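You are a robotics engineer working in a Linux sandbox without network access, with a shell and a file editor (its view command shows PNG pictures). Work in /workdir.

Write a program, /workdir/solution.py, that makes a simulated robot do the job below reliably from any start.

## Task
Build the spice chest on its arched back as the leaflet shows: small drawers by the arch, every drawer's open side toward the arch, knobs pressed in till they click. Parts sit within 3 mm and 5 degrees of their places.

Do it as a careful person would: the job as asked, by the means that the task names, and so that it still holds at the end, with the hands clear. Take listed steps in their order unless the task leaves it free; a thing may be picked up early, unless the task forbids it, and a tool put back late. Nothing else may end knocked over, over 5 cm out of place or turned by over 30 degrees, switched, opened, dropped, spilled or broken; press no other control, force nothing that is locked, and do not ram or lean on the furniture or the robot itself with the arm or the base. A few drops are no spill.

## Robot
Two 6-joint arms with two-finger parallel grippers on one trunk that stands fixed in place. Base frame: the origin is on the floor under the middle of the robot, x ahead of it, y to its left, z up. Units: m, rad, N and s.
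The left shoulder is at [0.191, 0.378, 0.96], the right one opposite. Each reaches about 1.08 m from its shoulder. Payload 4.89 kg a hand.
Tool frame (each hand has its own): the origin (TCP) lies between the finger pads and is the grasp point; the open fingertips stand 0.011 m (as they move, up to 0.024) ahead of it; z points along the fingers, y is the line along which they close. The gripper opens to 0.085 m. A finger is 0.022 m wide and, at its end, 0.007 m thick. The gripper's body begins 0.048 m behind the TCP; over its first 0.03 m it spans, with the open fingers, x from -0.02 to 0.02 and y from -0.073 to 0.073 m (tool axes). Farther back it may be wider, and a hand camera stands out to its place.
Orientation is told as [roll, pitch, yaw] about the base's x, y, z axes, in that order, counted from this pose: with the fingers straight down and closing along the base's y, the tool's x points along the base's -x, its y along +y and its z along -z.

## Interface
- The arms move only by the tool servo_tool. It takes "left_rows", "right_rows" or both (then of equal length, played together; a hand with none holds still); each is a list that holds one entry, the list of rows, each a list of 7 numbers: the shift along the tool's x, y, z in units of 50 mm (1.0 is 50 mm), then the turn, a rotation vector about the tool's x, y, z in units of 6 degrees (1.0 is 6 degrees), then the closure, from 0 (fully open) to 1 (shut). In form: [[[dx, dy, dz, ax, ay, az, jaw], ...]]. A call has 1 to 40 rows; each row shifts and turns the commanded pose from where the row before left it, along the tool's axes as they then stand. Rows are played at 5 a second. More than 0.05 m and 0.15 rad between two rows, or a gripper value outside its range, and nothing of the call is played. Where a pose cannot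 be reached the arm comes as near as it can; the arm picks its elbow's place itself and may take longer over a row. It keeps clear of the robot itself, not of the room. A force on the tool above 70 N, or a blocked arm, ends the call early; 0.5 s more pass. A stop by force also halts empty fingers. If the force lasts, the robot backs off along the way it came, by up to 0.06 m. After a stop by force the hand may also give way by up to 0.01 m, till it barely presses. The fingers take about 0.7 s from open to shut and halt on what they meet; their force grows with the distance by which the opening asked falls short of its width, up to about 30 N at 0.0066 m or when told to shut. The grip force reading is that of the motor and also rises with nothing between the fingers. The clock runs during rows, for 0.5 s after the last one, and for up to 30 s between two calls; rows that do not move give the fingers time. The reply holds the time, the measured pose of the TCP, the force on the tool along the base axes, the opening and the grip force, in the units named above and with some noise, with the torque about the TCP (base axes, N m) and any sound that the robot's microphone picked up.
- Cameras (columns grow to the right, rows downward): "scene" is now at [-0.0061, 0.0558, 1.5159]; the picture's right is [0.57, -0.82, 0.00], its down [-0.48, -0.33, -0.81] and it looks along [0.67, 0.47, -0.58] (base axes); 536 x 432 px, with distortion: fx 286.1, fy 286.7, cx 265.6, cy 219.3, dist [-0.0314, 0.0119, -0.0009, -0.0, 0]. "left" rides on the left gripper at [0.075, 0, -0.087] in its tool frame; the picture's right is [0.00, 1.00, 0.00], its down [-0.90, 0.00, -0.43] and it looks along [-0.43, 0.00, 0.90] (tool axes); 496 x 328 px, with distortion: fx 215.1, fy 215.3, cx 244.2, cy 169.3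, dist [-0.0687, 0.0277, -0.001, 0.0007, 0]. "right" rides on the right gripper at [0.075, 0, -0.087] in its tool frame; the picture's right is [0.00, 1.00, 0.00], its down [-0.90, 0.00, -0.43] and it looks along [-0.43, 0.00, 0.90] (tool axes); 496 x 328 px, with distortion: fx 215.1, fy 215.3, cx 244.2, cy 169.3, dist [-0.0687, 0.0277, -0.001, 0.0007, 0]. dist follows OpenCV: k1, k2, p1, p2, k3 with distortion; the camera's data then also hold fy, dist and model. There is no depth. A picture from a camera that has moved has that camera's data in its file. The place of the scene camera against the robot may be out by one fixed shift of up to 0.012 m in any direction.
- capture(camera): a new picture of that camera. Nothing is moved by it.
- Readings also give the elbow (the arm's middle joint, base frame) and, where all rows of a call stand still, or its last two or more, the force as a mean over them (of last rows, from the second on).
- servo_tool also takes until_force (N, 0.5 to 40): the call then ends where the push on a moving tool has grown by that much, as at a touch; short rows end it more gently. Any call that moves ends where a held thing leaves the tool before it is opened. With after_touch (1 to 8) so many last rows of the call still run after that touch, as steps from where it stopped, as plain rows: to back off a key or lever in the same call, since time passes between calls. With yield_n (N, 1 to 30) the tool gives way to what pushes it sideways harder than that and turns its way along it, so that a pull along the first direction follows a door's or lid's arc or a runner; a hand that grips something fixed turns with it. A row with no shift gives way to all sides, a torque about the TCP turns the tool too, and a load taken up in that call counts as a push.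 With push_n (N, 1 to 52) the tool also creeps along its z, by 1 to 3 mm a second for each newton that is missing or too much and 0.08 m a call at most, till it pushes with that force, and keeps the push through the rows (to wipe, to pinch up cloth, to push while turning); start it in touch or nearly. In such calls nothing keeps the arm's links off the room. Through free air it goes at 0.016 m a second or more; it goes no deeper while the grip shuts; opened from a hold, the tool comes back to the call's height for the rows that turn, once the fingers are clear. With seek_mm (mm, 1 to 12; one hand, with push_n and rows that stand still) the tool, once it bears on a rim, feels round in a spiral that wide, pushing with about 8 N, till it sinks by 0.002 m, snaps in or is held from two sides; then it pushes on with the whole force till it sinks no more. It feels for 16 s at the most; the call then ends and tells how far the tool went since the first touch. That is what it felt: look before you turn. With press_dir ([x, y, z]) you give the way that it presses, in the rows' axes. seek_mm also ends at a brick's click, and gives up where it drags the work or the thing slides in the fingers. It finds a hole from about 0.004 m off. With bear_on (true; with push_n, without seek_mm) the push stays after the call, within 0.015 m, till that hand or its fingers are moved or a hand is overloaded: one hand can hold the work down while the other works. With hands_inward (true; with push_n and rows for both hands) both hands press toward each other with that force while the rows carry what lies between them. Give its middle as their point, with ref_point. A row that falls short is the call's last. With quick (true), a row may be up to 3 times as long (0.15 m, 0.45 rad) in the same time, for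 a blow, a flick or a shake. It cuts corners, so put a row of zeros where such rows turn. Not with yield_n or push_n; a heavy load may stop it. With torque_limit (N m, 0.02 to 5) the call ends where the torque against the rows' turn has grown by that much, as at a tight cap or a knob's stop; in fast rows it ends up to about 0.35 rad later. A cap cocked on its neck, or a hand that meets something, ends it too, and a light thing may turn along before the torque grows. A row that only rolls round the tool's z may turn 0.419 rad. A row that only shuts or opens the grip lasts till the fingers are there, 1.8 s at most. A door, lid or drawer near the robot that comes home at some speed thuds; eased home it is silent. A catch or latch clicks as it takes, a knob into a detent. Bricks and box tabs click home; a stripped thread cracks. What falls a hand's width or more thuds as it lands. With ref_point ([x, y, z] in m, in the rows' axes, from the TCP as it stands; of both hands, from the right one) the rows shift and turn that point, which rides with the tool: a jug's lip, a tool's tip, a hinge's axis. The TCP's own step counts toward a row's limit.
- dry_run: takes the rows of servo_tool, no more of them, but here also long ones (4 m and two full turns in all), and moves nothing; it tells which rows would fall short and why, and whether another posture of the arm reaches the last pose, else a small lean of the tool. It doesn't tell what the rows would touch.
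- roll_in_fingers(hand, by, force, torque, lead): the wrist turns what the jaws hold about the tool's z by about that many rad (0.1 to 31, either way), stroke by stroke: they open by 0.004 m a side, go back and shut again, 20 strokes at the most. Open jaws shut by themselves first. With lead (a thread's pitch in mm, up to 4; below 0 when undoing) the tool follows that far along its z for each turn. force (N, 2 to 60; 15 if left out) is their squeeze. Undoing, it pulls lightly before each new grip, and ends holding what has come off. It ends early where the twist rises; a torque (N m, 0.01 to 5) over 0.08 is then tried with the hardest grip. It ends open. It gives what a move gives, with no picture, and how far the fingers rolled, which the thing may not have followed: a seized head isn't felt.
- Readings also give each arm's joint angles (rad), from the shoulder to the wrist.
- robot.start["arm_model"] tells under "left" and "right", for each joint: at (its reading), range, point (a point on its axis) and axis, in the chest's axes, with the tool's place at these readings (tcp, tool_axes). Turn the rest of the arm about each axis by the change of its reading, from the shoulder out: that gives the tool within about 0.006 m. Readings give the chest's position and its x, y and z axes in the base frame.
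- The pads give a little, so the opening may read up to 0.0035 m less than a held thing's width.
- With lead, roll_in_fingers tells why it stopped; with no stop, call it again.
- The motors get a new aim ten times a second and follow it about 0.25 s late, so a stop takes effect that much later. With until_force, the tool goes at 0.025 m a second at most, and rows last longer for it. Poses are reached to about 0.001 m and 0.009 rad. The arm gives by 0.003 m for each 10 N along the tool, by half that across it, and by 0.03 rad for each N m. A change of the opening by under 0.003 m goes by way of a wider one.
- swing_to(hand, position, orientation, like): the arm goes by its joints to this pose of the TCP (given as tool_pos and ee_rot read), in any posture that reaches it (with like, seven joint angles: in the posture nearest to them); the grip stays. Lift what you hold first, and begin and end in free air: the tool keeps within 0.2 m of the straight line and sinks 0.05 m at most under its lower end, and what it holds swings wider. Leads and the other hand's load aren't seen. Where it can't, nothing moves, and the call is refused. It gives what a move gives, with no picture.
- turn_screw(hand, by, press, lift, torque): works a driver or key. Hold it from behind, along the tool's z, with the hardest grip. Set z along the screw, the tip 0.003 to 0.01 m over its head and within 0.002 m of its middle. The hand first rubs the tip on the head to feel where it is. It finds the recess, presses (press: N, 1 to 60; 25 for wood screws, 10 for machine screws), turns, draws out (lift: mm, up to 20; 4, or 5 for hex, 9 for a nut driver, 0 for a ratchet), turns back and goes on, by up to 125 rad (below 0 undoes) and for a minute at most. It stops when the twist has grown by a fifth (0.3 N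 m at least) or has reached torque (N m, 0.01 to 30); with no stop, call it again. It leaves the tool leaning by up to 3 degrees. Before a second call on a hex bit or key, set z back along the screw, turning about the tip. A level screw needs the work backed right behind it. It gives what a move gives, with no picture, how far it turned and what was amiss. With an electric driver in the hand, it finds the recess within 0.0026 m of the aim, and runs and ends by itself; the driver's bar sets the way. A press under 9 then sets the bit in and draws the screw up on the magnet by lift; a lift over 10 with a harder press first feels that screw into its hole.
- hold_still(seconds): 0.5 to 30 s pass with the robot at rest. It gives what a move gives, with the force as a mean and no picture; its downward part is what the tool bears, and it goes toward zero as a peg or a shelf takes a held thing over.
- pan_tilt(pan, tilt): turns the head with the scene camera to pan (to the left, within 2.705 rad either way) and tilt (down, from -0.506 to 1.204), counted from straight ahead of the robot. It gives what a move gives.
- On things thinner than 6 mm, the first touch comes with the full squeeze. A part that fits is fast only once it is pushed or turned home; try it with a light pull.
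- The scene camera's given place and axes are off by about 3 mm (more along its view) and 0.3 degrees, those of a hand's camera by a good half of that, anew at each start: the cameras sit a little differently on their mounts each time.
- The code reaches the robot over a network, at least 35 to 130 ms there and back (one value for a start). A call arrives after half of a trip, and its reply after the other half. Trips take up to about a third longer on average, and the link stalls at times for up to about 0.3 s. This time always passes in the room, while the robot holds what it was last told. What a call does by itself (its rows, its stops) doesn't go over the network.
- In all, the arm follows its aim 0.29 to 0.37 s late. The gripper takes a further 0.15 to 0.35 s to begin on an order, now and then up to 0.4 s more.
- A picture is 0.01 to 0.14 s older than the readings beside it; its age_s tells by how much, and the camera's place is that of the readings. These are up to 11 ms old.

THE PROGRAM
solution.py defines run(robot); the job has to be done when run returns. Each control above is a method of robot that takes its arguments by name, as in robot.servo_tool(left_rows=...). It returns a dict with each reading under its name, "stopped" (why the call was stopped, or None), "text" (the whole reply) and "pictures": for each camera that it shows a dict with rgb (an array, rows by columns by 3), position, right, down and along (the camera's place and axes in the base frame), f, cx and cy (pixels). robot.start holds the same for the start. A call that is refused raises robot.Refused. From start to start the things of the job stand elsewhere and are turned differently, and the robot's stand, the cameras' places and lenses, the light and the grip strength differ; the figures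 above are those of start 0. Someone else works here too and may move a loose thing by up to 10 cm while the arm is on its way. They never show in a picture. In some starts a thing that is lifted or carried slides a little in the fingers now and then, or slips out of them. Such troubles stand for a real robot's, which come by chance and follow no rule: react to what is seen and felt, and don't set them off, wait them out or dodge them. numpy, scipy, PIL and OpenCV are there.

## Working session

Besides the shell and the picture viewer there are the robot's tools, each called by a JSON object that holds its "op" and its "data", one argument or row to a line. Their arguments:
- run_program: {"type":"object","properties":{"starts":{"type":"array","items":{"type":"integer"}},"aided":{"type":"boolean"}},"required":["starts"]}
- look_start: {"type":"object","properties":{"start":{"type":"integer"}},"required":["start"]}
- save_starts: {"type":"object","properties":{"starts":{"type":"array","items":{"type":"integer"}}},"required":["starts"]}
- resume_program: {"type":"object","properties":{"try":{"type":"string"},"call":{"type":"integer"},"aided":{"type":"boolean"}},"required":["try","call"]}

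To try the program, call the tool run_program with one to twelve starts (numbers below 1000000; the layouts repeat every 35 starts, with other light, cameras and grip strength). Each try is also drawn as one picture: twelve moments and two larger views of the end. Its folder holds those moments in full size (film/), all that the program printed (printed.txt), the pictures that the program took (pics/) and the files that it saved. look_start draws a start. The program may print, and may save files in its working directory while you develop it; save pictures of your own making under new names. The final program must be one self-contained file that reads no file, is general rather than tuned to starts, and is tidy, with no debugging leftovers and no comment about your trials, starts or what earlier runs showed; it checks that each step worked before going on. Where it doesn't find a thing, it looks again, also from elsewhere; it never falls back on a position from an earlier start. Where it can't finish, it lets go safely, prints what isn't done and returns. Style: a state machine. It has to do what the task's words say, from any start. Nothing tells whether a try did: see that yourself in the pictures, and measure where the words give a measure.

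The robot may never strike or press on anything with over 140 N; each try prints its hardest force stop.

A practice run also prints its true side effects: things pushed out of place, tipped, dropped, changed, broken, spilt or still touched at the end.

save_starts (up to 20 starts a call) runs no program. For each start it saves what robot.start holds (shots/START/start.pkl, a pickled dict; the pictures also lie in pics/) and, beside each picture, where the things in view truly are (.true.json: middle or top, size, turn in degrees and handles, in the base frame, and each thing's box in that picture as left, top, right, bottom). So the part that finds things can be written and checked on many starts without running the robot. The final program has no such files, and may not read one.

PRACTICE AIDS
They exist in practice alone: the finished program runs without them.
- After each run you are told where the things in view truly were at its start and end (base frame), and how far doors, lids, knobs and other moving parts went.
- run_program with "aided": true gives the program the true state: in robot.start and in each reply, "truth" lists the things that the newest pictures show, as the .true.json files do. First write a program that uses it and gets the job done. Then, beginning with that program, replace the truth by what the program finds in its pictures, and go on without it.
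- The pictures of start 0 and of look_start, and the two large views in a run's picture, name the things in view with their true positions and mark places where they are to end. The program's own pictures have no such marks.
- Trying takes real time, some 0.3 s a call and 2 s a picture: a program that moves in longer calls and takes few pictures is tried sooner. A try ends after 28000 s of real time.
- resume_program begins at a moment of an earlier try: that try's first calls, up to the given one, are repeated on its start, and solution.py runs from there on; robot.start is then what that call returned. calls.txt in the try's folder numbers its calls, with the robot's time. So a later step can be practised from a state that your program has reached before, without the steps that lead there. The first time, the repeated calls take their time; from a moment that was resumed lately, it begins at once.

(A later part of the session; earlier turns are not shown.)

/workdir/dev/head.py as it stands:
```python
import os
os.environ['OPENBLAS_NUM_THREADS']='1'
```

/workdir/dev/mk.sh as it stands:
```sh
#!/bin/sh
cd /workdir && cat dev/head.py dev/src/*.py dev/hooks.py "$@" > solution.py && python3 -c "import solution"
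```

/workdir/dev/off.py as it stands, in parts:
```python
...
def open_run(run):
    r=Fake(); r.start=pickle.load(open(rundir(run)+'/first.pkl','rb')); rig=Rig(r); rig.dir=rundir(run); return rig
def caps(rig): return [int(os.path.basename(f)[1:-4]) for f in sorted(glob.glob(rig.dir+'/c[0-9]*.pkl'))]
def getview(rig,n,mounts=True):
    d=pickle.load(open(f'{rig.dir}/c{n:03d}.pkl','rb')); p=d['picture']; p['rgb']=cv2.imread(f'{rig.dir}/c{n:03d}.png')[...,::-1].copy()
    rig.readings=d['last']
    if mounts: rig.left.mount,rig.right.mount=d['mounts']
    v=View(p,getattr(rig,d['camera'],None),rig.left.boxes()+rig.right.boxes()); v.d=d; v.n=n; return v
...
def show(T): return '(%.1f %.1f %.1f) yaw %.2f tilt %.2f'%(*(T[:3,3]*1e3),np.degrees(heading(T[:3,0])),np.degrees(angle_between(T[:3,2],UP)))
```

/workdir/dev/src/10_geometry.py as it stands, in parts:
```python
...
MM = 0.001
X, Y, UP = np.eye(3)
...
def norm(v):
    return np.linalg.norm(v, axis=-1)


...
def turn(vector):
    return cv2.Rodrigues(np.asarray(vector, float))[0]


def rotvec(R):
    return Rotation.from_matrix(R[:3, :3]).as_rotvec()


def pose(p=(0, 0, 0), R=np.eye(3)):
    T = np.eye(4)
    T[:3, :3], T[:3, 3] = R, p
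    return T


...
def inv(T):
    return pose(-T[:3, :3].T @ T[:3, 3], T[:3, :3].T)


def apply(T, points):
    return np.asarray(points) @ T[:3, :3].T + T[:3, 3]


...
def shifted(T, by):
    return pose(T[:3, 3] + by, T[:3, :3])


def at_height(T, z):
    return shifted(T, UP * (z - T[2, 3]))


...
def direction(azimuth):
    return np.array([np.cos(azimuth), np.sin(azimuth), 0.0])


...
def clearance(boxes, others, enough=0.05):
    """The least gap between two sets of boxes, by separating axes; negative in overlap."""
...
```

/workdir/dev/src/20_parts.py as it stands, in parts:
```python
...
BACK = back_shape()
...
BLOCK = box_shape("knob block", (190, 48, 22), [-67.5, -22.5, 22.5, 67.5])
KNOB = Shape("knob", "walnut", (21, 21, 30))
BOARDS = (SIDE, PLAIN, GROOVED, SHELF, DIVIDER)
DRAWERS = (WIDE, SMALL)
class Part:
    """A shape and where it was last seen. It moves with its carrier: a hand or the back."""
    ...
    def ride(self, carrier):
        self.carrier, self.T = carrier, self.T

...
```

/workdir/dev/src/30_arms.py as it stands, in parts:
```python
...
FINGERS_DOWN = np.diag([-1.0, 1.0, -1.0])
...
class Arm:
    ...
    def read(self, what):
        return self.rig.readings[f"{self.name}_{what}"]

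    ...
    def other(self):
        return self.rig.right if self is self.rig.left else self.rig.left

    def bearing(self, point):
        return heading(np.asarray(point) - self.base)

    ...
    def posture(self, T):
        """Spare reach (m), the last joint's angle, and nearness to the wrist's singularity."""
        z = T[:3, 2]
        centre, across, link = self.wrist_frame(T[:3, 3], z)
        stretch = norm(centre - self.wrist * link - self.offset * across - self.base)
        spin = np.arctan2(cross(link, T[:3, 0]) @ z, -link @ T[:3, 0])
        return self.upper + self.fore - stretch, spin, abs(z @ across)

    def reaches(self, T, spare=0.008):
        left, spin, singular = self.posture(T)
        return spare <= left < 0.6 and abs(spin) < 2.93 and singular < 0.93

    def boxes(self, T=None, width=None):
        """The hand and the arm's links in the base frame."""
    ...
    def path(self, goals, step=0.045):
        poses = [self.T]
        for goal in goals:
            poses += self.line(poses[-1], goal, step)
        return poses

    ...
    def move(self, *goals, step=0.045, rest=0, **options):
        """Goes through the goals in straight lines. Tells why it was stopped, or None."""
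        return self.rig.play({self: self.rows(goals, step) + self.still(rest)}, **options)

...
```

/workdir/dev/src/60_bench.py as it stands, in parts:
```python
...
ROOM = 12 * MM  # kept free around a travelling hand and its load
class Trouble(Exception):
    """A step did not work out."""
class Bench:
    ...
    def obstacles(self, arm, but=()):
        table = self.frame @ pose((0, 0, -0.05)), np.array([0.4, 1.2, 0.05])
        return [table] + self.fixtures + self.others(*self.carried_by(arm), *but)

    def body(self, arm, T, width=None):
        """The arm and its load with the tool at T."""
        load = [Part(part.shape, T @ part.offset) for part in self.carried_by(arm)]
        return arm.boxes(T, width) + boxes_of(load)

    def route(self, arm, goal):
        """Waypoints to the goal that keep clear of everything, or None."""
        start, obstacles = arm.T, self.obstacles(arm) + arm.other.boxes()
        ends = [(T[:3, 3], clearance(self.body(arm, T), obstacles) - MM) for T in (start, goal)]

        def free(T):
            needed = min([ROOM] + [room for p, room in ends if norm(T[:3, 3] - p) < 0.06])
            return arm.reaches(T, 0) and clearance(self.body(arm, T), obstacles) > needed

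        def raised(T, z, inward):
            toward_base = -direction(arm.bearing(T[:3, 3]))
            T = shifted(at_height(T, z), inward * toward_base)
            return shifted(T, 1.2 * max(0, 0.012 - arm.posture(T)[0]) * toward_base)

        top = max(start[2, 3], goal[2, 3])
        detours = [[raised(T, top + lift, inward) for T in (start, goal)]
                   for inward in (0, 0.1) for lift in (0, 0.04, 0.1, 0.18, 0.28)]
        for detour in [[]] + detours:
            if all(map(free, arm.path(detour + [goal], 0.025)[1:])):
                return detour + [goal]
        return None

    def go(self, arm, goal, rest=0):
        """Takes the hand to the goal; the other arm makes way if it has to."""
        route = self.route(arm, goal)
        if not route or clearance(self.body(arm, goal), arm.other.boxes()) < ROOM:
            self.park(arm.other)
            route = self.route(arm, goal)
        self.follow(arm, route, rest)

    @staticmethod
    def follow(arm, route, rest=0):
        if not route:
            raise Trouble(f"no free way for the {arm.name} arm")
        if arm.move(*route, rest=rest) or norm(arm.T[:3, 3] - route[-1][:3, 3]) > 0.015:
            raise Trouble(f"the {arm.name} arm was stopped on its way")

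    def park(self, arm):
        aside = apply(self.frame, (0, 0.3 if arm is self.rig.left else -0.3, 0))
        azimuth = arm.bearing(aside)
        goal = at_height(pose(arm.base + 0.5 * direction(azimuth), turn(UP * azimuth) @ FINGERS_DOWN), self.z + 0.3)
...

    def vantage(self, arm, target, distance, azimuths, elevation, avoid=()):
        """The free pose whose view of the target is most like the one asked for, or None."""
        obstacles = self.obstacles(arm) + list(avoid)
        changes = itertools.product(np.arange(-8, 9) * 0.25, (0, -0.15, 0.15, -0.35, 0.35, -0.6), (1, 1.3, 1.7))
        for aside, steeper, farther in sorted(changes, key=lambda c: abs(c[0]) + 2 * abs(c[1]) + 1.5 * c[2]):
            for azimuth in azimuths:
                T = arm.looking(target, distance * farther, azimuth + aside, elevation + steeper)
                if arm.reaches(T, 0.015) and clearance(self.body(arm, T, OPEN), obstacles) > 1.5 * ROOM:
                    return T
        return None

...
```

{"op": "run_program", "data": {
  "starts": [10,25],
  "aided": true
}}

```text
start 10: the program crashed; ended at 39 s after 21 calls; force stops 0; side effects: none; picture: runs/011_start10/film.png
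truly, at the start (base frame, m): arched chest back middle [0.813, 0.072, 0.75], turned -82.0 degrees; chest side middle [0.705, 0.312, 0.781], turned -180.0 degrees; chest side middle [0.75, 0.312, 0.781], turned -180.0 degrees; plain dovetailed board middle [0.795, 0.312, 0.781], turned -90.0 degrees; grooved dovetailed board middle [0.84, 0.312, 0.781], turned -90.0 degrees; chest shelf board middle [0.885, 0.312, 0.781], turned -90.0 degrees; chest divider middle [0.93, 0.357, 0.781], turned 0.0 degrees; chest divider middle [0.93, 0.267, 0.781], turned 0.0 degrees; wide spice drawer middle [0.697, -0.217, 0.775], turned -90.0 degrees; small spice drawer middle [0.807, -0.145, 0.775], turned -84.0 degrees; small spice drawer middle [0.795, -0.282, 0.775], turned -53.0 degrees; small spice drawer middle [0.83, -0.377, 0.775], turned -146.0 degrees; walnut drawer knob middle [0.962, -0.15, 0.755], turned -73.0 degrees; walnut drawer knob middle [0.886, -0.142, 0.767], turned -91.0 degrees; walnut drawer knob middle [0.964, -0.237, 0.755], turned -76.0 degrees; walnut drawer knob middle [0.958, -0.362, 0.755], turned 157.0 degrees
truly, at the end (base frame, m): arched chest back middle [0.737, 0.069, 0.75], turned -83.0 degrees; chest side middle [0.705, 0.312, 0.781], turned -180.0 degrees; chest side middle [0.75, 0.312, 0.781], turned -180.0 degrees; plain dovetailed board middle [0.795, 0.312, 0.781], turned -90.0 degrees; grooved dovetailed board middle [0.84, 0.312, 0.781], turned -90.0 degrees; chest shelf board middle [0.885, 0.312, 0.781], turned -90.0 degrees; chest divider middle [0.93, 0.357, 0.781], turned 0.0 degrees; chest divider middle [0.93, 0.267, 0.781], turned 0.0 degrees; wide spice drawer middle [0.697, -0.217, 0.775], turned -90.0 degrees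; small spice drawer middle [0.807, -0.145, 0.775], turned -84.0 degrees; walnut drawer knob middle [0.962, -0.15, 0.755], turned -73.0 degrees; walnut drawer knob middle [0.886, -0.142, 0.767], turned -91.0 degrees; knob block middle [0.885, -0.165, 0.751], turned -91.0 degrees; leaflet middle [1.168, 0.16, 0.873], turned -80.0 degrees
Traceback (most recent call last):
  File "solution.py", line 938, in run
    vs+=b.look(arm,back.p,d,[arm.bearing(back.p)+az],el)
        ~~~~~~^^^^^^^^^^^^^^^^^^^^^^^^^^^^^^^^^^^^^^^^^^
  File "solution.py", line 839, in look
    self.go(arm, T, rest=1)
    ~~~~~~~^^^^^^^^^^^^^^^^
  File "solution.py", line 804, in go
    self.park(arm.other)
    ~~~~~~~~~^^^^^^^^^^^
  File "solution.py", line 820, in park
    self.follow(arm, self.route(arm, goal))
    ~~~~~~~~~~~^^^^^^^^^^^^^^^^^^^^^^^^^^^^
  File "solution.py", line 811, in follow
    raise Trouble(f"no free way for the {arm.name} arm")
<run_path>.Trouble: no free way for the left arm

start 25: the program crashed; ended at 40 s after 22 calls; force stops 0; side effects: none; picture: runs/011_start25/film.png
truly, at the start (base frame, m): arched chest back middle [0.761, 0.101, 0.75], turned 12.0 degrees; chest side middle [0.655, 0.362, 0.781], turned -180.0 degrees; chest side middle [0.7, 0.362, 0.781], turned -180.0 degrees; plain dovetailed board middle [0.745, 0.362, 0.781], turned -90.0 degrees; grooved dovetailed board middle [0.79, 0.362, 0.781], turned -90.0 degrees; chest shelf board middle [0.835, 0.362, 0.781], turned -90.0 degrees; chest divider middle [0.88, 0.407, 0.781], turned 0.0 degrees; chest divider middle [0.88, 0.317, 0.781], turned 0.0 degrees; wide spice drawer middle [0.669, -0.139, 0.775], turned -81.0 degrees; small spice drawer middle [0.767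, -0.074, 0.775], turned -88.0 degrees; small spice drawer middle [0.768, -0.204, 0.775], turned 112.0 degrees; small spice drawer middle [0.741, -0.283, 0.775], turned 175.0 degrees; walnut drawer knob middle [0.951, -0.062, 0.755], turned -140.0 degrees; walnut drawer knob middle [0.892, -0.1, 0.755], turned 21.0 degrees; walnut drawer knob middle [0.911, -0.158, 0.755], turned 33.0 degrees; walnut drawer knob middle [0.872, -0.293, 0.755], turned -127.0 degrees
truly, at the end (base frame, m): arched chest back middle [0.713, 0.101, 0.75], turned 12.0 degrees; chest side middle [0.655, 0.362, 0.781], turned -180.0 degrees; chest side middle [0.7, 0.362, 0.781], turned -180.0 degrees; plain dovetailed board middle [0.745, 0.362, 0.781], turned -90.0 degrees; grooved dovetailed board middle [0.79, 0.362, 0.781], turned -90.0 degrees; chest shelf board middle [0.835, 0.362, 0.781], turned -90.0 degrees; chest divider middle [0.88, 0.407, 0.781], turned 0.0 degrees; chest divider middle [0.88, 0.317, 0.781], turned 0.0 degrees; wide spice drawer middle [0.669, -0.139, 0.775], turned -81.0 degrees; small spice drawer middle [0.767, -0.074, 0.775], turned -88.0 degrees; small spice drawer middle [0.768, -0.204, 0.775], turned 112.0 degrees; walnut drawer knob middle [0.951, -0.062, 0.755], turned -140.0 degrees; walnut drawer knob middle [0.892, -0.1, 0.755], turned 21.0 degrees; walnut drawer knob middle [0.911, -0.158, 0.755], turned 33.0 degrees; knob block middle [0.85, -0.156, 0.751], turned -95.0 degrees; leaflet middle [1.107, 0.152, 0.873], turned -96.0 degrees
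Traceback (most recent call last):
  File "solution.py", line 938, in run
    vs+=b.look(arm,back.p,d,[arm.bearing(back.p)+az],el)
        ~~~~~~^^^^^^^^^^^^^^^^^^^^^^^^^^^^^^^^^^^^^^^^^^
  File "solution.py", line 839, in look
    self.go(arm, T, rest=1)
    ~~~~~~~^^^^^^^^^^^^^^^^
  File "solution.py", line 804, in go
    self.park(arm.other)
    ~~~~~~~~~^^^^^^^^^^^
  File "solution.py", line 820, in park
    self.follow(arm, self.route(arm, goal))
    ~~~~~~~~~~~^^^^^^^^^^^^^^^^^^^^^^^^^^^^
  File "solution.py", line 811, in follow
    raise Trouble(f"no free way for the {arm.name} arm")
<run_path>.Trouble: no free way for the left arm
```

```bash
cd /workdir && cat >> dev/off.py <<'E'
def dev6(A,B):
    D=inv(A)@B; return '[%.1f %.1f %.1f]mm [%.0f %.0f %.0f]mrad'%(*(D[:3,3]*1e3),*(rotvec(D)*1e3))
SH={s.name:s for s in BOARDS+DRAWERS+(BACK,BLOCK,KNOB)}
def getbench(rig,v):
    b=Bench(rig); st=v.d['state']; b.frame,b.fixtures=st['frame'],st['fixtures']
    b.parts=[Part(SH[n],T) for n,T,c in st['parts']]; b.back=next((p for p in b.parts if p.shape is BACK),None)
    for p,(n,T,c) in zip(b.parts,st['parts']):
        if c: p.ride(b.back if c=='back' else getattr(rig,c))
    return b
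E
python3 - <<'E'
exec(open('dev/off.py').read())
rig=open_run('011_start10'); v=getview(rig,caps(rig)[-1]); b=getbench(rig,v); arm=rig.left
print(show(arm.T),arm.posture(arm.T))
aside = apply(b.frame, (0, 0.3, 0)); azimuth = arm.bearing(aside)
goal = at_height(pose(arm.base + 0.5 * direction(azimuth), turn(UP * azimuth) @ FINGERS_DOWN), b.z + 0.3)
for T in arm.path([goal]): print(show(T),np.array(arm.posture(T)),clearance(b.body(arm,T),b.obstacles(arm)),clearance(b.body(arm,T),arm.other.boxes()))
E
```

```text
(657.1 33.0 876.8) yaw -150.78 tilt 144.08 (np.float64(0.2623699127606318), np.float64(0.9784453504522915), np.float64(0.5151838002425505))
(657.1 33.0 876.8) yaw -150.78 tilt 144.08 [0.26 0.98 0.52] 0.05 0.011912295541089843
(645.6 67.1 894.9) yaw -157.50 tilt 148.07 [0.29 0.84 0.45] 0.05 -0.017788265473809337
(634.1 101.2 913.1) yaw -163.26 tilt 152.06 [0.3  0.7  0.38] 0.05 -0.015665203440333772
(622.6 135.3 931.2) yaw -168.25 tilt 156.05 [0.32 0.56 0.31] 0.05 -0.00026477992504828074
(611.1 169.4 949.3) yaw -172.61 tilt 160.04 [0.33 0.42 0.25] 0.05 0.03542678564195771
(599.6 203.5 967.5) yaw -176.49 tilt 164.03 [0.34 0.28 0.18] 0.05 0.05
(588.1 237.6 985.6) yaw -179.98 tilt 168.03 [0.34 0.15 0.13] 0.05 0.05
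(576.7 271.7 1003.7) yaw 176.81 tilt 172.02 [0.34 0.01 0.08] 0.05 0.05
(565.2 305.8 1021.9) yaw 173.78 tilt 176.01 [ 0.33 -0.13  0.03] 0.05 0.05
(553.7 339.9 1040.0) yaw 170.80 tilt 180.00 [ 0.32 -0.27  0.  ] 0.05 0.05
```

```bash
cd /workdir && cat > dev/ed.py <<'E'
import glob
def F(f): return glob.glob(f'/workdir/dev/src/{f}*.py')[0] if len(f)<4 else f
def sub(f,a,b):
    f=F(f); s=open(f).read(); assert s.count(a)==1,(f,a,s.count(a)); open(f,'w').write(s.replace(a,b))
def span(f,a,b,new):
    f=F(f); s=open(f).read(); assert s.count(a)==1,(f,a,s.count(a)); i=s.index(a); j=s.index(b,i+1) if b else len(s); open(f,'w').write(s[:i]+new+s[j:])
E
python3 - <<'E'
exec(open('dev/ed.py').read())
span('60','    def route(','    def vantage','''    def route(self, arm, goal):
        """Waypoints to the goal that keep clear of everything, or None."""
        if clearance(self.body(arm, goal), arm.other.boxes()) < ROOM:
            return None
        start, obstacles = arm.T, self.obstacles(arm) + arm.other.boxes()
        ends = [(T[:3, 3], clearance(self.body(arm, T), obstacles) - MM) for T in (start, goal)]

        def free(T):
            needed = min([ROOM] + [room for p, room in ends if norm(T[:3, 3] - p) < 0.06])
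            return arm.reaches(T, 0) and clearance(self.body(arm, T), obstacles) > needed

        def aloft(T, lift, inward):
            toward_base = -direction(arm.bearing(T[:3, 3]))
            T = shifted(at_height(T, max(start[2, 3], goal[2, 3]) + lift), inward * toward_base)
            return shifted(T, 1.2 * max(0, 0.012 - arm.posture(T)[0]) * toward_base)

        routes = [[goal]]
        for lift, inward in ((0, 0), (0.04, 0), (0, 0.1), (0.1, 0), (0.1, 0.15), (0.2, 0), (0.25, 0.2)):
            first, second = aloft(start, lift, inward), aloft(goal, lift, inward)
            routes += [[first, goal], [second, goal], [first, second, goal]]
        return next((way for way in routes if all(map(free, arm.path(way, 0.025)[1:]))), None)

    def follow(self, arm, goal, rest=0):
        """Takes the hand to the goal if there is a free way, and tells whether there was."""
        route = self.route(arm, goal)
        if route and (arm.move(*route, rest=rest) or norm(arm.T[:3, 3] - goal[:3, 3]) > 0.015):
            raise Trouble(f"the {arm.name} arm was stopped on its way")
        return bool(route)

    def go(self, arm, goal, rest=0):
        """Takes the hand to the goal; the other arm makes way if it has to."""
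        for in_the_way in ((), (arm.other,), (arm, arm.other)):
            self.park(*in_the_way)
            if self.follow(arm, goal, rest):
                return
        raise Trouble(f"there is no free way for the {arm.name} arm")

    def park(self, *arms):
        for arm in arms:
            azimuth = arm.bearing(apply(self.frame, (0, 0.3 if arm is self.rig.left else -0.3, 0)))
            goal = pose(arm.base + 0.5 * direction(azimuth), turn(UP * azimuth) @ FINGERS_DOWN)
            goal = at_height(goal, self.z + 0.3)
            if norm(goal[:3, 3] - arm.T[:3, 3]) > 0.02:
                self.follow(arm, goal)

''')
E
dev/mk.sh dev/exp_mech.py
```

```text
(no output)
```

{"op": "run_program", "data": {
  "starts": [10,25],
  "aided": true
}}

```text
start 10: the program ran to its end; ended at 535 s after 385 calls; force stops 0; side effects: none; picture: runs/012_start10/film.png
truly, at the start (base frame, m): arched chest back middle [0.813, 0.072, 0.75], turned -82.0 degrees; chest side middle [0.705, 0.312, 0.781], turned -180.0 degrees; chest side middle [0.75, 0.312, 0.781], turned -180.0 degrees; plain dovetailed board middle [0.795, 0.312, 0.781], turned -90.0 degrees; grooved dovetailed board middle [0.84, 0.312, 0.781], turned -90.0 degrees; chest shelf board middle [0.885, 0.312, 0.781], turned -90.0 degrees; chest divider middle [0.93, 0.357, 0.781], turned 0.0 degrees; chest divider middle [0.93, 0.267, 0.781], turned 0.0 degrees; wide spice drawer middle [0.697, -0.217, 0.775], turned -90.0 degrees; small spice drawer middle [0.807, -0.145, 0.775], turned -84.0 degrees; small spice drawer middle [0.795, -0.282, 0.775], turned -53.0 degrees; small spice drawer middle [0.83, -0.377, 0.775], turned -146.0 degrees; walnut drawer knob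 middle [0.962, -0.15, 0.755], turned -73.0 degrees; walnut drawer knob middle [0.886, -0.142, 0.767], turned -91.0 degrees; walnut drawer knob middle [0.964, -0.237, 0.755], turned -76.0 degrees; walnut drawer knob middle [0.958, -0.362, 0.755], turned 157.0 degrees
truly, at the end (base frame, m): arched chest back middle [0.74, 0.07, 0.75], turned -82.0 degrees; chest side middle [0.737, -0.032, 0.784], turned 98.0 degrees; chest side middle [0.71, 0.166, 0.784], turned -82.0 degrees; plain dovetailed board middle [0.662, 0.058, 0.784], turned -82.0 degrees; grooved dovetailed board middle [0.786, 0.076, 0.784], turned -82.0 degrees; chest shelf board middle [0.724, 0.068, 0.784], turned -82.0 degrees; chest divider middle [0.758, 0.039, 0.784], turned 98.0 degrees; chest divider middle [0.749, 0.105, 0.784], turned 98.0 degrees; wide spice drawer middle [0.694, 0.063, 0.784], turned -82.0 degrees; small spice drawer middle [0.755, 0.072, 0.784], turned -82.0 degrees; small spice drawer middle [0.763, 0.008, 0.784], turned -82.0 degrees; small spice drawer middle [0.831, -0.378, 0.775], turned -146.0 degrees; walnut drawer knob middle [0.962, -0.15, 0.755], turned -73.0 degrees; walnut drawer knob middle [0.694, 0.063, 0.824], turned -92.0 degrees; walnut drawer knob middle [0.964, -0.237, 0.755], turned -76.0 degrees; walnut drawer knob middle [0.755, 0.072, 0.824], turned 154.0 degrees

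start 25: the program crashed; ended at 598 s after 356 calls; force stops 1, the hardest at 70 N; side effects: sc drawer1 is still touched; sc knob4 is still touched; picture: runs/012_start25/film.png
truly, at the start (base frame, m): arched chest back middle [0.761, 0.101, 0.75], turned 12.0 degrees; chest side middle [0.655, 0.362, 0.781], turned -180.0 degrees; chest side middle [0.7, 0.362, 0.781], turned -180.0 degrees; plain dovetailed board middle [0.745, 0.362, 0.781], turned -90.0 degrees; grooved dovetailed board middle [0.79, 0.362, 0.781], turned -90.0 degrees; chest shelf board middle [0.835, 0.362, 0.781], turned -90.0 degrees; chest divider middle [0.88, 0.407, 0.781], turned 0.0 degrees; chest divider middle [0.88, 0.317, 0.781], turned 0.0 degrees; wide spice drawer middle [0.669, -0.139, 0.775], turned -81.0 degrees; small spice drawer middle [0.767, -0.074, 0.775], turned -88.0 degrees; small spice drawer middle [0.768, -0.204, 0.775], turned 112.0 degrees; small spice drawer middle [0.741, -0.283, 0.775], turned 175.0 degrees; walnut drawer knob middle [0.951, -0.062, 0.755], turned -140.0 degrees; walnut drawer knob middle [0.892, -0.1, 0.755], turned 21.0 degrees; walnut drawer knob middle [0.911, -0.158, 0.755], turned 33.0 degrees; walnut drawer knob middle [0.872, -0.293, 0.755], turned -127.0 degrees
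truly, at the end (base frame, m): arched chest back middle [0.705, 0.002, 0.75], turned 2.0 degrees; chest side middle [0.661, 0.121, 0.794], turned -48.0 degrees; chest side middle [0.606, -0.019, 0.784], turned 2.0 degrees; plain dovetailed board middle [0.776, 0.091, 0.794], turned 134.0 degrees; grooved dovetailed board middle [0.704, 0.035, 0.784], turned -5.0 degrees; chest shelf board middle [0.744, 0.101, 0.754], turned -7.0 degrees; chest divider middle [0.727, 0.134, 0.744], turned 170.0 degrees; chest divider middle [0.639, 0.121, 0.744], turned -128.0 degrees; wide spice drawer middle [0.771, 0.059, 0.862], turned 13.0 degrees; small spice drawer middle [0.775, -0.116, 0.775], turned -88.0 degrees; small spice drawer middle [0.7, 0.093, 0.787], turned -110.0 degrees; small spice drawer middle [0.806, 0.164, 0.768], turned -175.0 degrees; walnut drawer knob middle [0.951, -0.062, 0.755], turned -140.0 degrees; walnut drawer knob middle [0.892, -0.1, 0.755], turned 21.0 degrees; walnut drawer knob middle [0.911, -0.158, 0.755], turned 33.0 degrees; walnut drawer knob middle [0.72, 0.052, 0.908], turned -133.0 degrees
Traceback (most recent call last):
  File "solution.py", line 968, in run
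    b.go(arm,tool(entry+.02),rest=1)
    ~~~~^^^^^^^^^^^^^^^^^^^^^^^^^^^^
  File "solution.py", line 811, in go
    if self.follow(arm, goal, rest):
       ~~~~~~~~~~~^^^^^^^^^^^^^^^^^
  File "solution.py", line 804, in follow
    raise Trouble(f"the {arm.name} arm was stopped on its way")
<run_path>.Trouble: the right arm was stopped on its way
```

View /workdir/runs/012_start10/film.png

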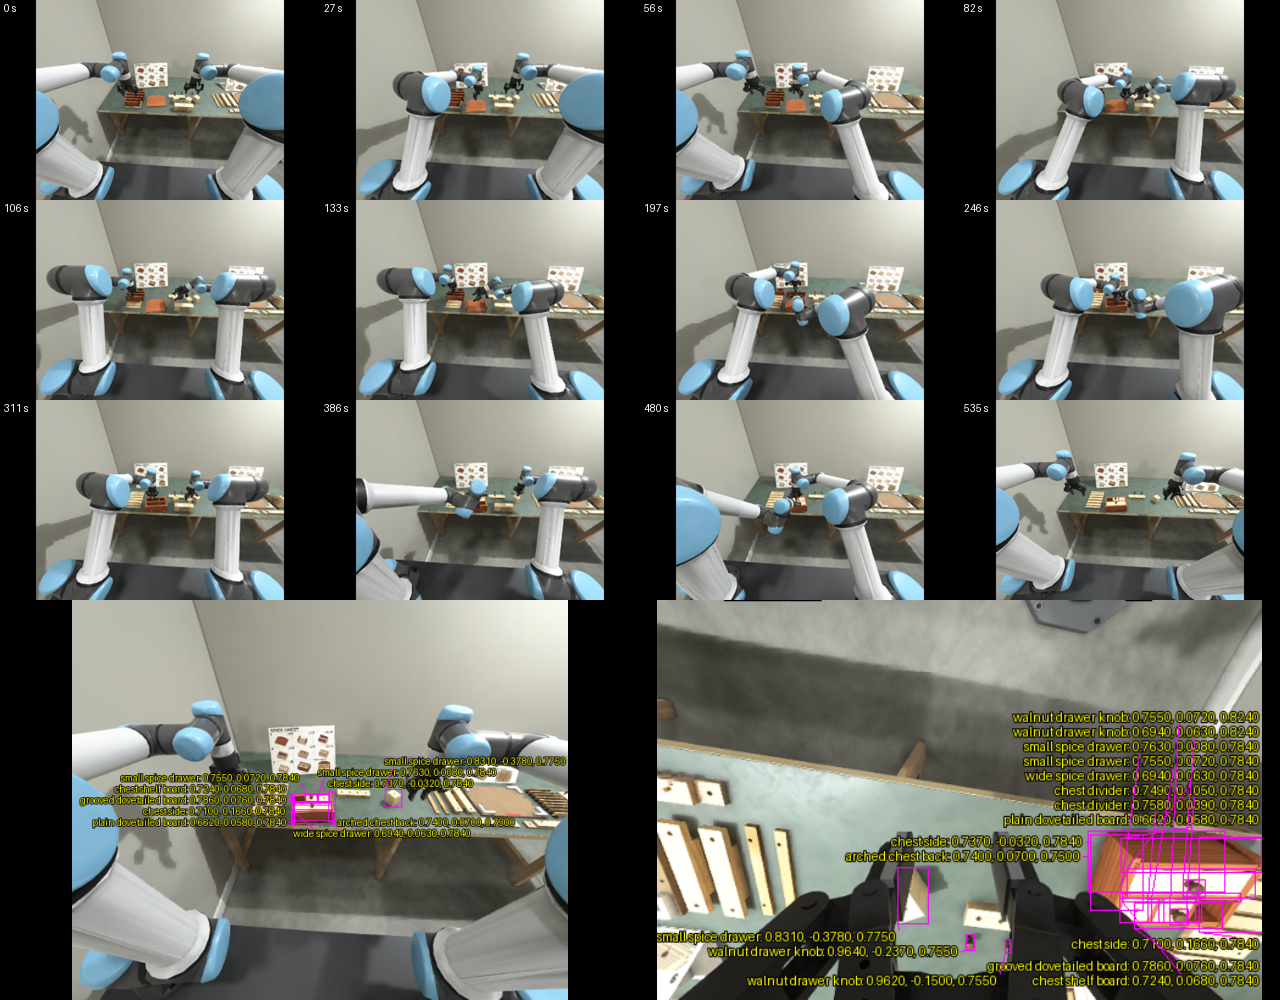

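```bash
cd /workdir; grep -v '^  #' runs/012_start10/log.txt | sed 's/array//g; s/  */ /g' | cut -c1-200; grep -i sound runs/012_start10/log.txt | cut -c1-300; tail -3 runs/012_start10/log.txt
```

```text
back (793.5 67.6 749.9) yaw -82.42 tilt 0.03
drag 0.047878062721077905 left
back (719.7 68.0 748.8) yaw -82.55 tilt 0.05 [([ 0.97, 233. ]), ([ 0.97, 227. ]), ([ 0.97, 222. ]), ([ 0.88, 264. ]), ([ 0.94, 319. ]), ([ 0.97, 223. ]), ([ 0.97, 245. ]), ([ 0.97, 230. ]), ([ 0.94, 3
 truth arched chest back [0.736, 0.07, 0.75] -83.0 0
===== side 0.1 0
pre [-0.2 0.2 0.1]mm [-0 -1 -1]mrad (np.float32(0.93939394), 127)
held [0.6 0.2 -0.1]mm [0 -1 -2]mrad chest [-0.5 0.0 0.1]mm [0 0 0]mrad [([ 0.89, 42. ]), ([ 0.95, 95. ]), ([ 0.96, 136. ]), ([ 0.88, 98. ])]
before [-0.1 -0.6 15.0]mm [1 -1 -3]mrad
held [-0.0 -0.0 -0.1]mm [4 3 -2]mrad chest [0.1 -0.1 0.3]mm [-0 0 1]mrad [([ 0.89, 42. ]), ([ 0.85, 109. ]), ([ 0.96, 112. ]), ([ 0.78, 92. ])]
before [-0.1 -0.1 15.1]mm [4 2 -3]mrad
down [-0.0 0.3 -0.1]mm [4 2 -3]mrad [-1.2, 0.6, 0.5] [-0.01, 0.0, -0.02]
push [0.2 -0.1 -0.3]mm [4 -3 -3]mrad [-2.1, 3.0, 22.1] [0.11, 0.23, 0.02]
after [0.2 0.4 -0.4]mm [23 -5 1]mrad chest [-0.0 0.0 0.0]mm [-0 -1 -1]mrad (np.float32(0.862615), 348)
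===== side -0.1 0
pre [-0.1 -0.1 0.1]mm [0 0 0]mrad (np.float32(0.8873379), 127)
held [-0.1 -0.0 0.2]mm [0 -0 -2]mrad chest [0.5 -0.1 -0.2]mm [0 -1 -0]mrad [([ 0.88, 43. ]), ([ 0.93, 161. ]), ([ 0.93, 79. ]), ([ 0.95, 124. ])]
before [0.3 -0.1 15.6]mm [3 -3 2]mrad
held [-0.1 -0.2 -0.3]mm [-3 2 2]mrad chest [-0.1 -0.1 0.1]mm [0 -0 -0]mrad [([ 0.88, 43. ]), ([ 0.93, 170. ]), ([ 0.91, 72. ]), ([ 0.94, 124. ])]
before [-0.1 -0.4 14.3]mm [-1 -2 -5]mrad
down [-0.3 0.6 0.2]mm [-1 -1 -5]mrad [-0.1, -0.3, 0.6] [-0.01, -0.02, 0.04]
push [-0.6 0.8 -0.1]mm [-3 3 -6]mrad [-6.0, 1.5, 18.4] [0.07, 0.06, -0.02]
after [-0.3 0.2 0.1]mm [2 1 -3]mrad chest [0.8 0.1 -0.1]mm [0 1 -1]mrad (np.float32(0.9359054), 411)
===== plain dovetailed board 0 -0.062
pre [-0.1 0.4 0.2]mm [-0 -1 2]mrad (np.float32(0.7725409), 132)
held [0.6 0.5 -0.0]mm [16 1 -0]mrad chest [0.4 -0.1 0.1]mm [-1 1 -1]mrad [([ 0.76, 44. ]), ([ 0.84, 137. ]), ([ 0.87, 77. ]), ([ 0.54, 150. ])]
before [0.1 -0.3 72.9]mm [-2 0 2]mrad
held [-0.1 -0.0 0.2]mm [0 1 -0]mrad chest [-0.1 0.0 -0.0]mm [-0 1 -1]mrad [([ 0.67, 44. ]), ([ 0.91, 212. ]), ([ 0.85, 77. ]), ([ 0.6, 150. ])]
before [0.1 -0.4 74.3]mm [7 -1 -6]mrad
down [0.0 0.2 68.2]mm [8 -6 -7]mrad [0.5, 0.3, -0.6] [-0.01, -0.01, 0.01]
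seek [1.3 3.0 -0.2]mm [11 -6 -0]mrad t: 177.0
left_tool_pos: [0.6612, 0.0588, 0.8185]
left_ee_rot: [-0.007, -0.007, -1.443]
left_force: [-1.2, 3.4, 8.1]
left_mean force: [-0.31, -0.03, 5.18]
left_moment: [-0.13, -0.07, 0.09]
left_gripper_width: 0.0119
left_finger_force: 43.9
left_joint angles: [0.346, 0.688, 0.0, 1.503, 2.189, 1.562, -1.098]
left_elbow: [0.309, 0.3231, 1.2866]
right_tool_pos: [0.5568, 0.0464, 0.9199]
right_ee_rot: [-
down [1.4 3.1 -0.2]mm [11 -6 1]mrad [-1.4, 3.8, 12.1] [0.06, -0.09, 0.0]
push [1.8 3.2 -0.3]mm [9 -6 3]mrad [-3.0, 5.8, 19.7] [0.05, -0.02, 0.02]
after [-2.2 -4.3 -0.0]mm [-77 -8 3]mrad chest [0.2 2.3 0.4]mm [-2 1 7]mrad (np.float32(0.60609394), 352)
===== grooved dovetailed board 0 0.062
pre [-0.4 -0.5 0.2]mm [0 1 1]mrad (np.float32(0.8838455), 141)
held [0.1 -0.3 -0.4]mm [2 -3 2]mrad chest [-0.1 -0.1 -0.5]mm [1 -1 -0]mrad [([ 0.8, 50. ]), ([ 0.89, 181. ]), ([ 0.88, 62. ]), ([ 0.94, 78. ])]
before [0.0 0.1 74.0]mm [5 -2 -3]mrad
held [-0.1 -0.2 -0.3]mm [-2 0 -0]mrad chest [-0.0 -0.2 -0.1]mm [-0 0 0]mrad [([ 0.86, 50. ]), ([ 0.94, 255. ]), ([ 0.9, 63. ]), ([ 0.94, 78. ])]
before [0.0 -0.5 74.4]mm [3 -1 -3]mrad
down [-0.2 0.3 -0.0]mm [2 -0 -0]mrad [-0.6, -0.5, 2.1] [0.0, 0.0, 0.02]
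push [-0.3 -0.1 -0.1]mm [2 -0 -1]mrad [-3.7, 1.5, 19.8] [0.05, 0.2, -0.02]
after [-0.0 -0.1 -0.5]mm [-7 1 -1]mrad chest [0.2 -0.4 0.2]mm [1 0 -1]mrad (np.float32(0.80043817), 400)
===== shelf 0 0
pre [-1.1 -0.2 -0.0]mm [-0 -0 0]mrad (np.float32(0.75136775), 133)
held [1.1 -0.1 -2.3]mm [-5 -0 -3]mrad chest [-0.2 0.3 -0.5]mm [1 1 0]mrad [([ 0.82, 46. ]), ([ 0.87, 106. ]), ([ 0.92, 55. ]), ([ 0.54, 49. ])]
before [-0.0 0.0 74.2]mm [1 7 -5]mrad
held [0.1 0.4 -0.9]mm [12 2 1]mrad chest [0.1 0.1 -0.0]mm [0 -0 0]mrad [([ 0.85, 46. ]), ([ 0.79, 159. ]), ([ 0.91, 49. ]), ([ 0.67, 49. ])]
before [-0.5 -0.1 74.1]mm [0 -1 5]mrad
down [-0.1 0.7 0.0]mm [0 -3 5]mrad [-0.3, 0.9, 0.0] [-0.12, -0.02, -0.04]
push [0.0 1.0 -0.1]mm [1 -3 3]mrad [-3.9, 1.8, 20.7] [0.02, 0.25, -0.01]
after [-0.3 0.7 -0.3]mm [4 -3 1]mrad chest [0.0 0.4 0.4]mm [-1 -1 1]mrad (np.float32(0.7184852), 279)
===== divider 0.03267 0.0305
pre [0.2 0.2 0.2]mm [-0 -0 1]mrad (np.float32(0.90384614), 47)
held [-0.1 -0.0 0.9]mm [-2 0 -4]mrad chest [-0.0 -0.3 0.2]mm [-1 -1 1]mrad [([ 0.87, 35. ]), ([ 0.88, 60. ]), ([0., 0.]), ([ 0.91, 62. ])]
before [-0.3 0.2 75.1]mm [-4 -5 3]mrad
held [-0.0 -0.0 -0.4]mm [1 1 1]mrad chest [0.1 0.1 0.1]mm [0 -1 0]mrad [([ 0.85, 35. ]), ([ 0.91, 60. ]), ([0., 0.]), ([ 0.91, 62. ])]
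before [-0.5 -0.5 74.4]mm [7 4 4]mrad
down [-0.8 0.3 0.7]mm [7 3 4]mrad [0.2, -0.6, 1.2] [-0.01, -0.03, -0.01]
push [-0.4 0.1 0.4]mm [4 -1 4]mrad [-1.1, -0.2, 18.2] [0.02, 0.09, 0.01]
after [0.6 0.7 -0.7]mm [1 -13 -7]mrad chest [0.3 -0.1 0.1]mm [2 -0 -2]mrad (np.float32(0.61992776), 96)
===== divider -0.03267 0.0305
pre [0.3 0.2 -0.0]mm [-0 0 1]mrad (np.float32(0.6909091), 50)
held [-0.4 -0.3 1.3]mm [2 3 -1]mrad chest [0.4 0.3 -0.2]mm [-0 0 -0]mrad [([ 0.81, 34. ]), ([ 0.86, 60. ]), ([0., 0.]), ([ 0.9, 44. ])]
before [0.1 -0.3 72.8]mm [-4 4 -7]mrad
held [0.3 -0.0 -0.7]mm [1 -5 0]mrad chest [-0.0 -0.2 0.0]mm [-0 0 0]mrad [([ 0.83, 33. ]), ([ 0.85, 60. ]), ([0., 0.]), ([ 0.9, 44. ])]
before [-0.2 -0.3 74.2]mm [-3 -1 2]mrad
down [-0.3 -0.6 0.5]mm [-3 -1 2]mrad [-0.8, 0.2, 3.2] [0.04, 0.07, 0.0]
push [0.1 -0.8 0.6]mm [-3 -1 2]mrad [-2.9, 1.5, 19.7] [0.04, 0.28, -0.06]
after [0.0 -0.4 0.0]mm [5 -4 13]mrad chest [-0.3 0.2 -0.1]mm [1 -2 1]mrad (np.float32(0.5452279), 100)
===== small drawer 0.06533 0.0305
pre [0.3 1.1 -0.7]mm [5 0 1]mrad (np.float32(0.93396956), 132)
held [0.1 0.6 -0.6]mm [-14 -6 1]mrad chest [-0.0 -0.2 0.2]mm [-2 2 0]mrad [([ 0.45, 117. ]), ([ 0.51, 68. ]), ([0., 0.]), ([0., 0.])]
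before [0.1 -0.4 73.3]mm [-1 -2 4]mrad
held [-0.4 0.3 0.1]mm [-1 -1 0]mrad chest [0.0 -0.1 -0.1]mm [0 1 2]mrad [([ 0.47, 118. ]), ([ 0.64, 54. ]), ([ 0.7, 64. ]), ([0., 0.])]
before [-0.8 -0.3 74.2]mm [-4 7 3]mrad
down [0.4 1.3 16.5]mm [-2 7 1]mrad [0.9, 0.7, 2.4] [-0.03, 0.27, -0.01]
after [-0.2 1.4 -1.6]mm [-24 -20 1]mrad chest [-0.1 0.5 -0.1]mm [-1 -0 1]mrad (np.float32(0.7719606), 119)
===== small drawer 0 0.0305
pre [0.3 1.0 -0.6]mm [2 0 7]mrad (np.float32(0.718694), 129)
held [-0.0 0.4 -0.4]mm [3 -1 10]mrad chest [-0.3 0.3 -0.3]mm [0 -1 1]mrad [([ 0.78, 118. ]), ([0., 0.]), ([ 0.61, 180. ]), ([ 0.58, 142. ])]
before [-0.1 0.0 74.1]mm [-0 -6 4]mrad
held [-0.2 0.4 -0.5]mm [7 8 -8]mrad chest [0.3 -0.0 0.5]mm [1 -1 -1]mrad [([ 0.81, 118. ]), ([ 0.68, 91. ]), ([0., 0.]), ([ 0.7, 142. ])]
before [-0.2 0.4 73.6]mm [-4 -6 6]mrad
down [-1.4 0.3 17.0]mm [1 -4 4]mrad [0.9, 0.7, 0.0] [0.03, -0.07, -0.06]
after [-0.9 -1.0 -1.2]mm [-6 -7 -2]mrad chest [0.1 -0.1 0.0]mm [1 -1 1]mrad (np.float32(0.6845326), 213)
===== small drawer -0.06533 0.0305
pre [-0.3 0.8 -0.7]mm [5 0 -6]mrad (np.float32(0.90479285), 131)
held [-0.3 2.3 0.7]mm [10 2 1]mrad chest [0.3 0.1 -0.6]mm [0 -1 -0]mrad [([ 0.18, 87. ]), ([ 0.23, 112. ]), ([ 0.91, 64. ]), ([ 0.66, 68. ])]
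before [0.8 0.8 74.3]mm [-4 -2 -1]mrad
held [-0.2 -0.7 -0.8]mm [-69 5 -2]mrad chest [-0.0 -0.0 0.2]mm [-2 0 0]mrad [([ 0.18, 87. ]), ([ 0.21, 112. ]), ([0., 0.]), ([ 0.47, 70. ])]
before [-0.4 -0.1 73.4]mm [-1 -3 -6]mrad
down [-0.2 0.7 16.5]mm [-0 -4 -4]mrad [0.3, -0.1, -0.6] [0.05, -0.02, 0.02]
after [-0.4 -0.3 1.1]mm [29 -6 -2]mrad chest [-0.1 -0.2 0.1]mm [-1 0 0]mrad (np.float32(0.33494258), 186)
===== wide drawer 0 -0.0305
pre [0.0 -0.1 -0.3]mm [-0 7 -8]mrad (np.float32(0.94857144), 170)
held [-0.1 -0.0 -0.3]mm [-2 1 -3]mrad chest [-0.0 -0.1 0.0]mm [2 1 -2]mrad [([ 0.78, 97. ]), ([ 0.57, 137. ]), ([ 0.82, 28. ]), ([ 0.41, 71. ])]
before [0.5 1.2 74.8]mm [3 5 -6]mrad
held [-0.0 0.1 -0.3]mm [-3 0 0]mrad chest [0.1 -0.1 0.3]mm [3 1 5]mrad [([ 0.8, 97. ]), ([ 0.63, 156. ]), ([ 0.64, 20. ]), ([ 0.59, 71. ])]
before [-0.3 -0.5 74.2]mm [-3 4 -1]mrad
down [-0.5 0.1 14.9]mm [-3 4 -1]mrad [0.9, 0.0, -1.4] [0.0, -0.01, -0.03]
after [-0.3 0.3 -0.6]mm [-7 0 2]mrad chest [0.1 0.1 -0.2]mm [-1 1 -2]mrad (np.float32(0.84981805), 340)
===== knob 0 -0.0305
held [0.0 0.0 0.0]mm [0 0 0]mrad chest [-0.1 0.9 0.3]mm [-1 -1 -2]mrad [([0., 0.]), ([ 0.73, 143. ])]
before [0.3 -0.1 13.7]mm [1 -3 2]mrad
held [0.0 0.0 0.0]mm [0 0 0]mrad chest [-0.1 -0.2 0.1]mm [-0 -1 1]mrad [([0., 0.]), ([ 0.72, 143. ])]
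before [0.3 0.1 14.5]mm [1 -2 -6]mrad
down [0.1 0.4 -0.4]mm [2 -3 -6]mrad [-0.9, -0.1, 3.4] [-0.08, 0.02, -0.01]
push [-0.0 0.7 -0.5]mm [6 -4 -6]mrad [-2.2, -2.5, 19.7] [-0.13, 0.09, 0.0]
press [-6.0, -2.2, 40.8]
===== knob 0 0.0305
held [0.0 0.0 0.0]mm [0 0 0]mrad chest [0.1 0.2 -0.2]mm [-1 1 1]mrad [([0., 0.]), ([ 0.9, 142. ])]
before [0.3 -0.3 14.1]mm [-1 -3 7]mrad
held [0.0 0.0 0.0]mm [0 0 0]mrad chest [-0.2 0.0 0.1]mm [-0 1 1]mrad [([0., 0.]), ([ 0.92, 142. ])]
before [0.5 -0.4 14.0]mm [-1 6 -4]mrad
down [0.3 -0.5 11.0]mm [1 6 -1]mrad [0.6, 0.7, 1.1] [0.0, -0.01, 0.03]
seek [-0.1 0.4 1.3]mm [-3 -3 -3]mrad t: 513.3
left_tool_pos: [0.559, 0.0456, 1.0387]
left_ee_rot: [0.0, -0.729, 0.135]
left_force: [-0.6, -0.2, -0.1]
left_mean force: [-0.08, 0.11, 0.01]
left_moment: [-0.03, 0.03, -0.01]
left_gripper_width: 0.085
left_finger_force: 0.0
left_joint angles: [0.602, 0.215, 0.0, 1.925, 2.724, 2.035, 0.595]
left_elbow: [0.1315, 0.3647, 1.3759]
right_tool_pos: [0.7539, 0.0709, 0.851]
right_ee_rot: [0.005, 0
down [-0.1 0.4 1.0]mm [-1 -5 -3]mrad [-1.7, -0.3, 7.4] [-0.08, -0.05, 0.01]
push [-0.3 1.5 1.0]mm [2 -3 -3]mrad [-2.3, -1.0, 20.4] [-0.17, 0.08, -0.01]
press [-5.0, -2.8, 40.1]
  #383 t532.8 r795 Rx11 [0.5521,-0.3388,1.0423] [-0.004,0.004,0.166] F[-0.2,0.3,0.1] w0.0399   
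  #384 t535.1 r797 Lx7 [0.5538,0.3384,1.04] [-0.004,-0.002,-0.157] F[-0.6,0.5,0.4] w0.085   
  #385 capture scene
```

```bash
cd /workdir && grep -A12 'small drawer -0.06533' runs/012_start10/log.txt | cut -c1-260; grep -o "{'[a-z_ ]*': [^}]*}" runs/012_start*/log.txt | grep -v -E "until_force|push_n" | sort | uniq -c | head; echo; grep -v '^  #' runs/012_start25/log.txt | sed 's/array//g; s/  */ /g' | cut -c1-170 | head -22; head -c 600 runs/012_start25/calls.txt
```

```text
===== small drawer -0.06533 0.0305
  #263 t379.7 r563 Rx12 [0.8317,-0.3744,0.8541] [-0.002,0.007,-0.976] F[-0.5,-0.5,0.7] w0.0744   
  #264 capture right
pre [-0.3 0.8 -0.7]mm [5 0 -6]mrad (np.float32(0.90479285), 131)
  #265 t381.3 r565 Rx4 [0.8304,-0.3777,0.821] [0.002,-0.005,-0.983] F[0.0,-0.2,-0.2] w0.0744   
  #266 t382.2 r566 Rx1 [0.8302,-0.3774,0.8183] [0.002,-0.005,-0.983] F[-0.7,-0.2,0.1] w0.0744   
  #267 t384.3 r568 Rx2 [0.8301,-0.3774,0.8185] [0.0,-0.01,-0.983] F[-0.14,-0.28,1.19] w0.0555   
  #268 t386.3 r570 Rx4 [0.8302,-0.3777,0.8477] [0.0,-0.012,-0.983] F[0.7,-0.6,0.7] w0.0  stopped in row 4 (right hand): the held thing left the tool; the commanded pose is now the measured one 
  #269 t390.2 r574 Rx15 [0.7439,0.1346,0.9182] [0.0,-0.009,0.136] F[0.2,0.4,1.1] w0.0   
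  #270 t391.7 r575 Lx4 [0.6027,0.1509,0.9667] [0.003,-0.878,-0.115] F[-0.1,-0.3,0.3] w0.085   
  #271 capture left
  #272 capture right
held [-0.3 2.3 0.7]mm [10 2 1]mrad chest [0.3 0.1 -0.6]mm [0 -1 -0]mrad [array([ 0.18, 87.  ]), array([  0.23, 112.  ]), array([ 0.91, 64.  ]), array([ 0.66, 68.  ])]
      1 runs/012_start10/log.txt:{'heard': 'snap'}
      1 runs/012_start10/log.txt:{'the left tool went since the first touch': [0.0027, -0.0004, -0.001]}
      1 runs/012_start10/log.txt:{'the right tool went since the first touch': [0.0007, 0.0006, -0.0093], 'heard': 'snap'}
      1 runs/012_start25/log.txt:{'stops so far': '1, the hardest at 70 N'}
      1 runs/012_start25/log.txt:{'the left tool went since the first touch': [-0.0016, -0.0002, -0.012]}
      1 runs/012_start25/log.txt:{'the left tool went since the first touch': [-0.0018, 0.0025, -0.0106]}
      1 runs/012_start25/log.txt:{'the left tool went since the first touch': [-0.0034, 0.0039, -0.0534]}
      1 runs/012_start25/log.txt:{'the right tool went since the first touch': [-0.001, -0.0014, -0.0004]}
      1 runs/012_start25/log.txt:{'the right tool went since the first touch': [-0.0023, -0.0004, -0.0001]}
      1 runs/012_start25/log.txt:{'the right tool went since the first touch': [0.0003, -0.0026, -0.0004]}

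back (765.4 85.5 749.7) yaw 11.92 tilt 0.18
drag 0.05 left
back (716.9 82.3 749.2) yaw 12.33 tilt 0.09 [([ 0.97, 220. ]), ([ 0.98, 247. ]), ([ 0.97, 225. ]), ([ 0.98, 271. ]), ([ 0.97, 266. ]), ([ 0.96, 214. ]), ([ 0.96, 251. ]),
 truth arched chest back [0.713, 0.099, 0.75] 12.0 0
===== side 0.1 0
pre [-0.1 0.0 0.3]mm [0 2 -1]mrad (np.float32(0.9572335), 121)
held [-0.1 0.2 0.1]mm [1 -0 2]mrad chest [-0.2 -0.1 0.1]mm [0 -0 -1]mrad [([ 0.88, 45. ]), ([ 0.96, 159. ]), ([ 0.92, 138. ]), ([ 0.94, 134. ])]
before [0.1 0.3 15.5]mm [2 1 4]mrad
held [0.0 0.0 -0.3]mm [6 1 -0]mrad chest [-0.4 0.2 0.2]mm [-1 -0 2]mrad [([ 0.86, 41. ]), ([ 0.95, 170. ]), ([ 0.92, 137. ]), ([ 0.96, 134. ])]
before [-0.2 -0.2 15.2]mm [-1 1 2]mrad
down [-0.8 -0.6 -0.0]mm [1 1 2]mrad [-0.7, 1.0, 2.9] [0.02, 0.04, -0.06]
push [-1.0 -1.2 -0.3]mm [1 -1 0]mrad [-3.7, 1.5, 17.1] [0.02, 0.29, -0.03]
after [-0.1 -0.4 0.1]mm [3 -3 4]mrad chest [0.5 -0.5 -0.2]mm [-0 -1 -1]mrad (np.float32(0.9156701), 415)
===== side -0.1 0
pre [0.2 0.0 0.3]mm [-0 -1 1]mrad (np.float32(0.9621212), 127)
held [-0.3 -0.2 -0.2]mm [-5 2 -2]mrad chest [0.9 -0.0 -0.0]mm [0 -2 3]mrad [([ 0.79, 43. ]), ([ 0.94, 99. ]), ([ 0.92, 107. ]), ([ 0.88, 146. ])]
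before [0.2 -0.3 14.5]mm [-0 2 -2]mrad
held [0.1 -0.1 0.3]mm [-2 -0 -3]mrad chest [0.6 -0.0 -0.1]mm [-0 1 -5]mrad [([ 0.87, 47. ]), ([ 0.93, 109. ]), ([ 0.86, 99. ]), ([ 0.78, 134. ])]
before [-0.1 0.2 15.3]mm [7 -0 -0]mrad
down [0.1 0.5 12.6]mm [7 1 -0]mrad [0.3, 0.4, 0.8] [0.04, 0.06, 0.02]
seek [0.0 -1.0 0.2]mm [0 2 2]mrad t: 125.7
left_tool_pos: [0.6195, 0.0611, 0.8199]
1 2.5 s servo_tool
2 2.7 s capture
3 4.7 s servo_tool
4 6.7 s servo_tool
5 9.2 s servo_tool
6 9.3 s capture
7 10.9 s servo_tool
8 12.5 s servo_tool
9 13.5 s servo_tool
10 15.5 s servo_tool
11 15.6 s capture
12 20.4 s servo_tool
13 20.5 s capture
14 27.3 s servo_tool
15 27.4 s capture
16 30.8 s servo_tool
17 30.9 s capture
18 32.5 s servo_tool
19 35.1 s servo_tool
20 35.2 s capture
21 39.5 s servo_tool
22 39.6 s capture
23 43.9 s servo_tool
24 46.3 s servo_tool
25 52.0 s servo_tool
26 52.1 s capture
27 59.0 s servo_tool
28 59.1 s capture
29 62.5 s servo_tool
30 62.6 s capture
31 65.2 s servo_to
```

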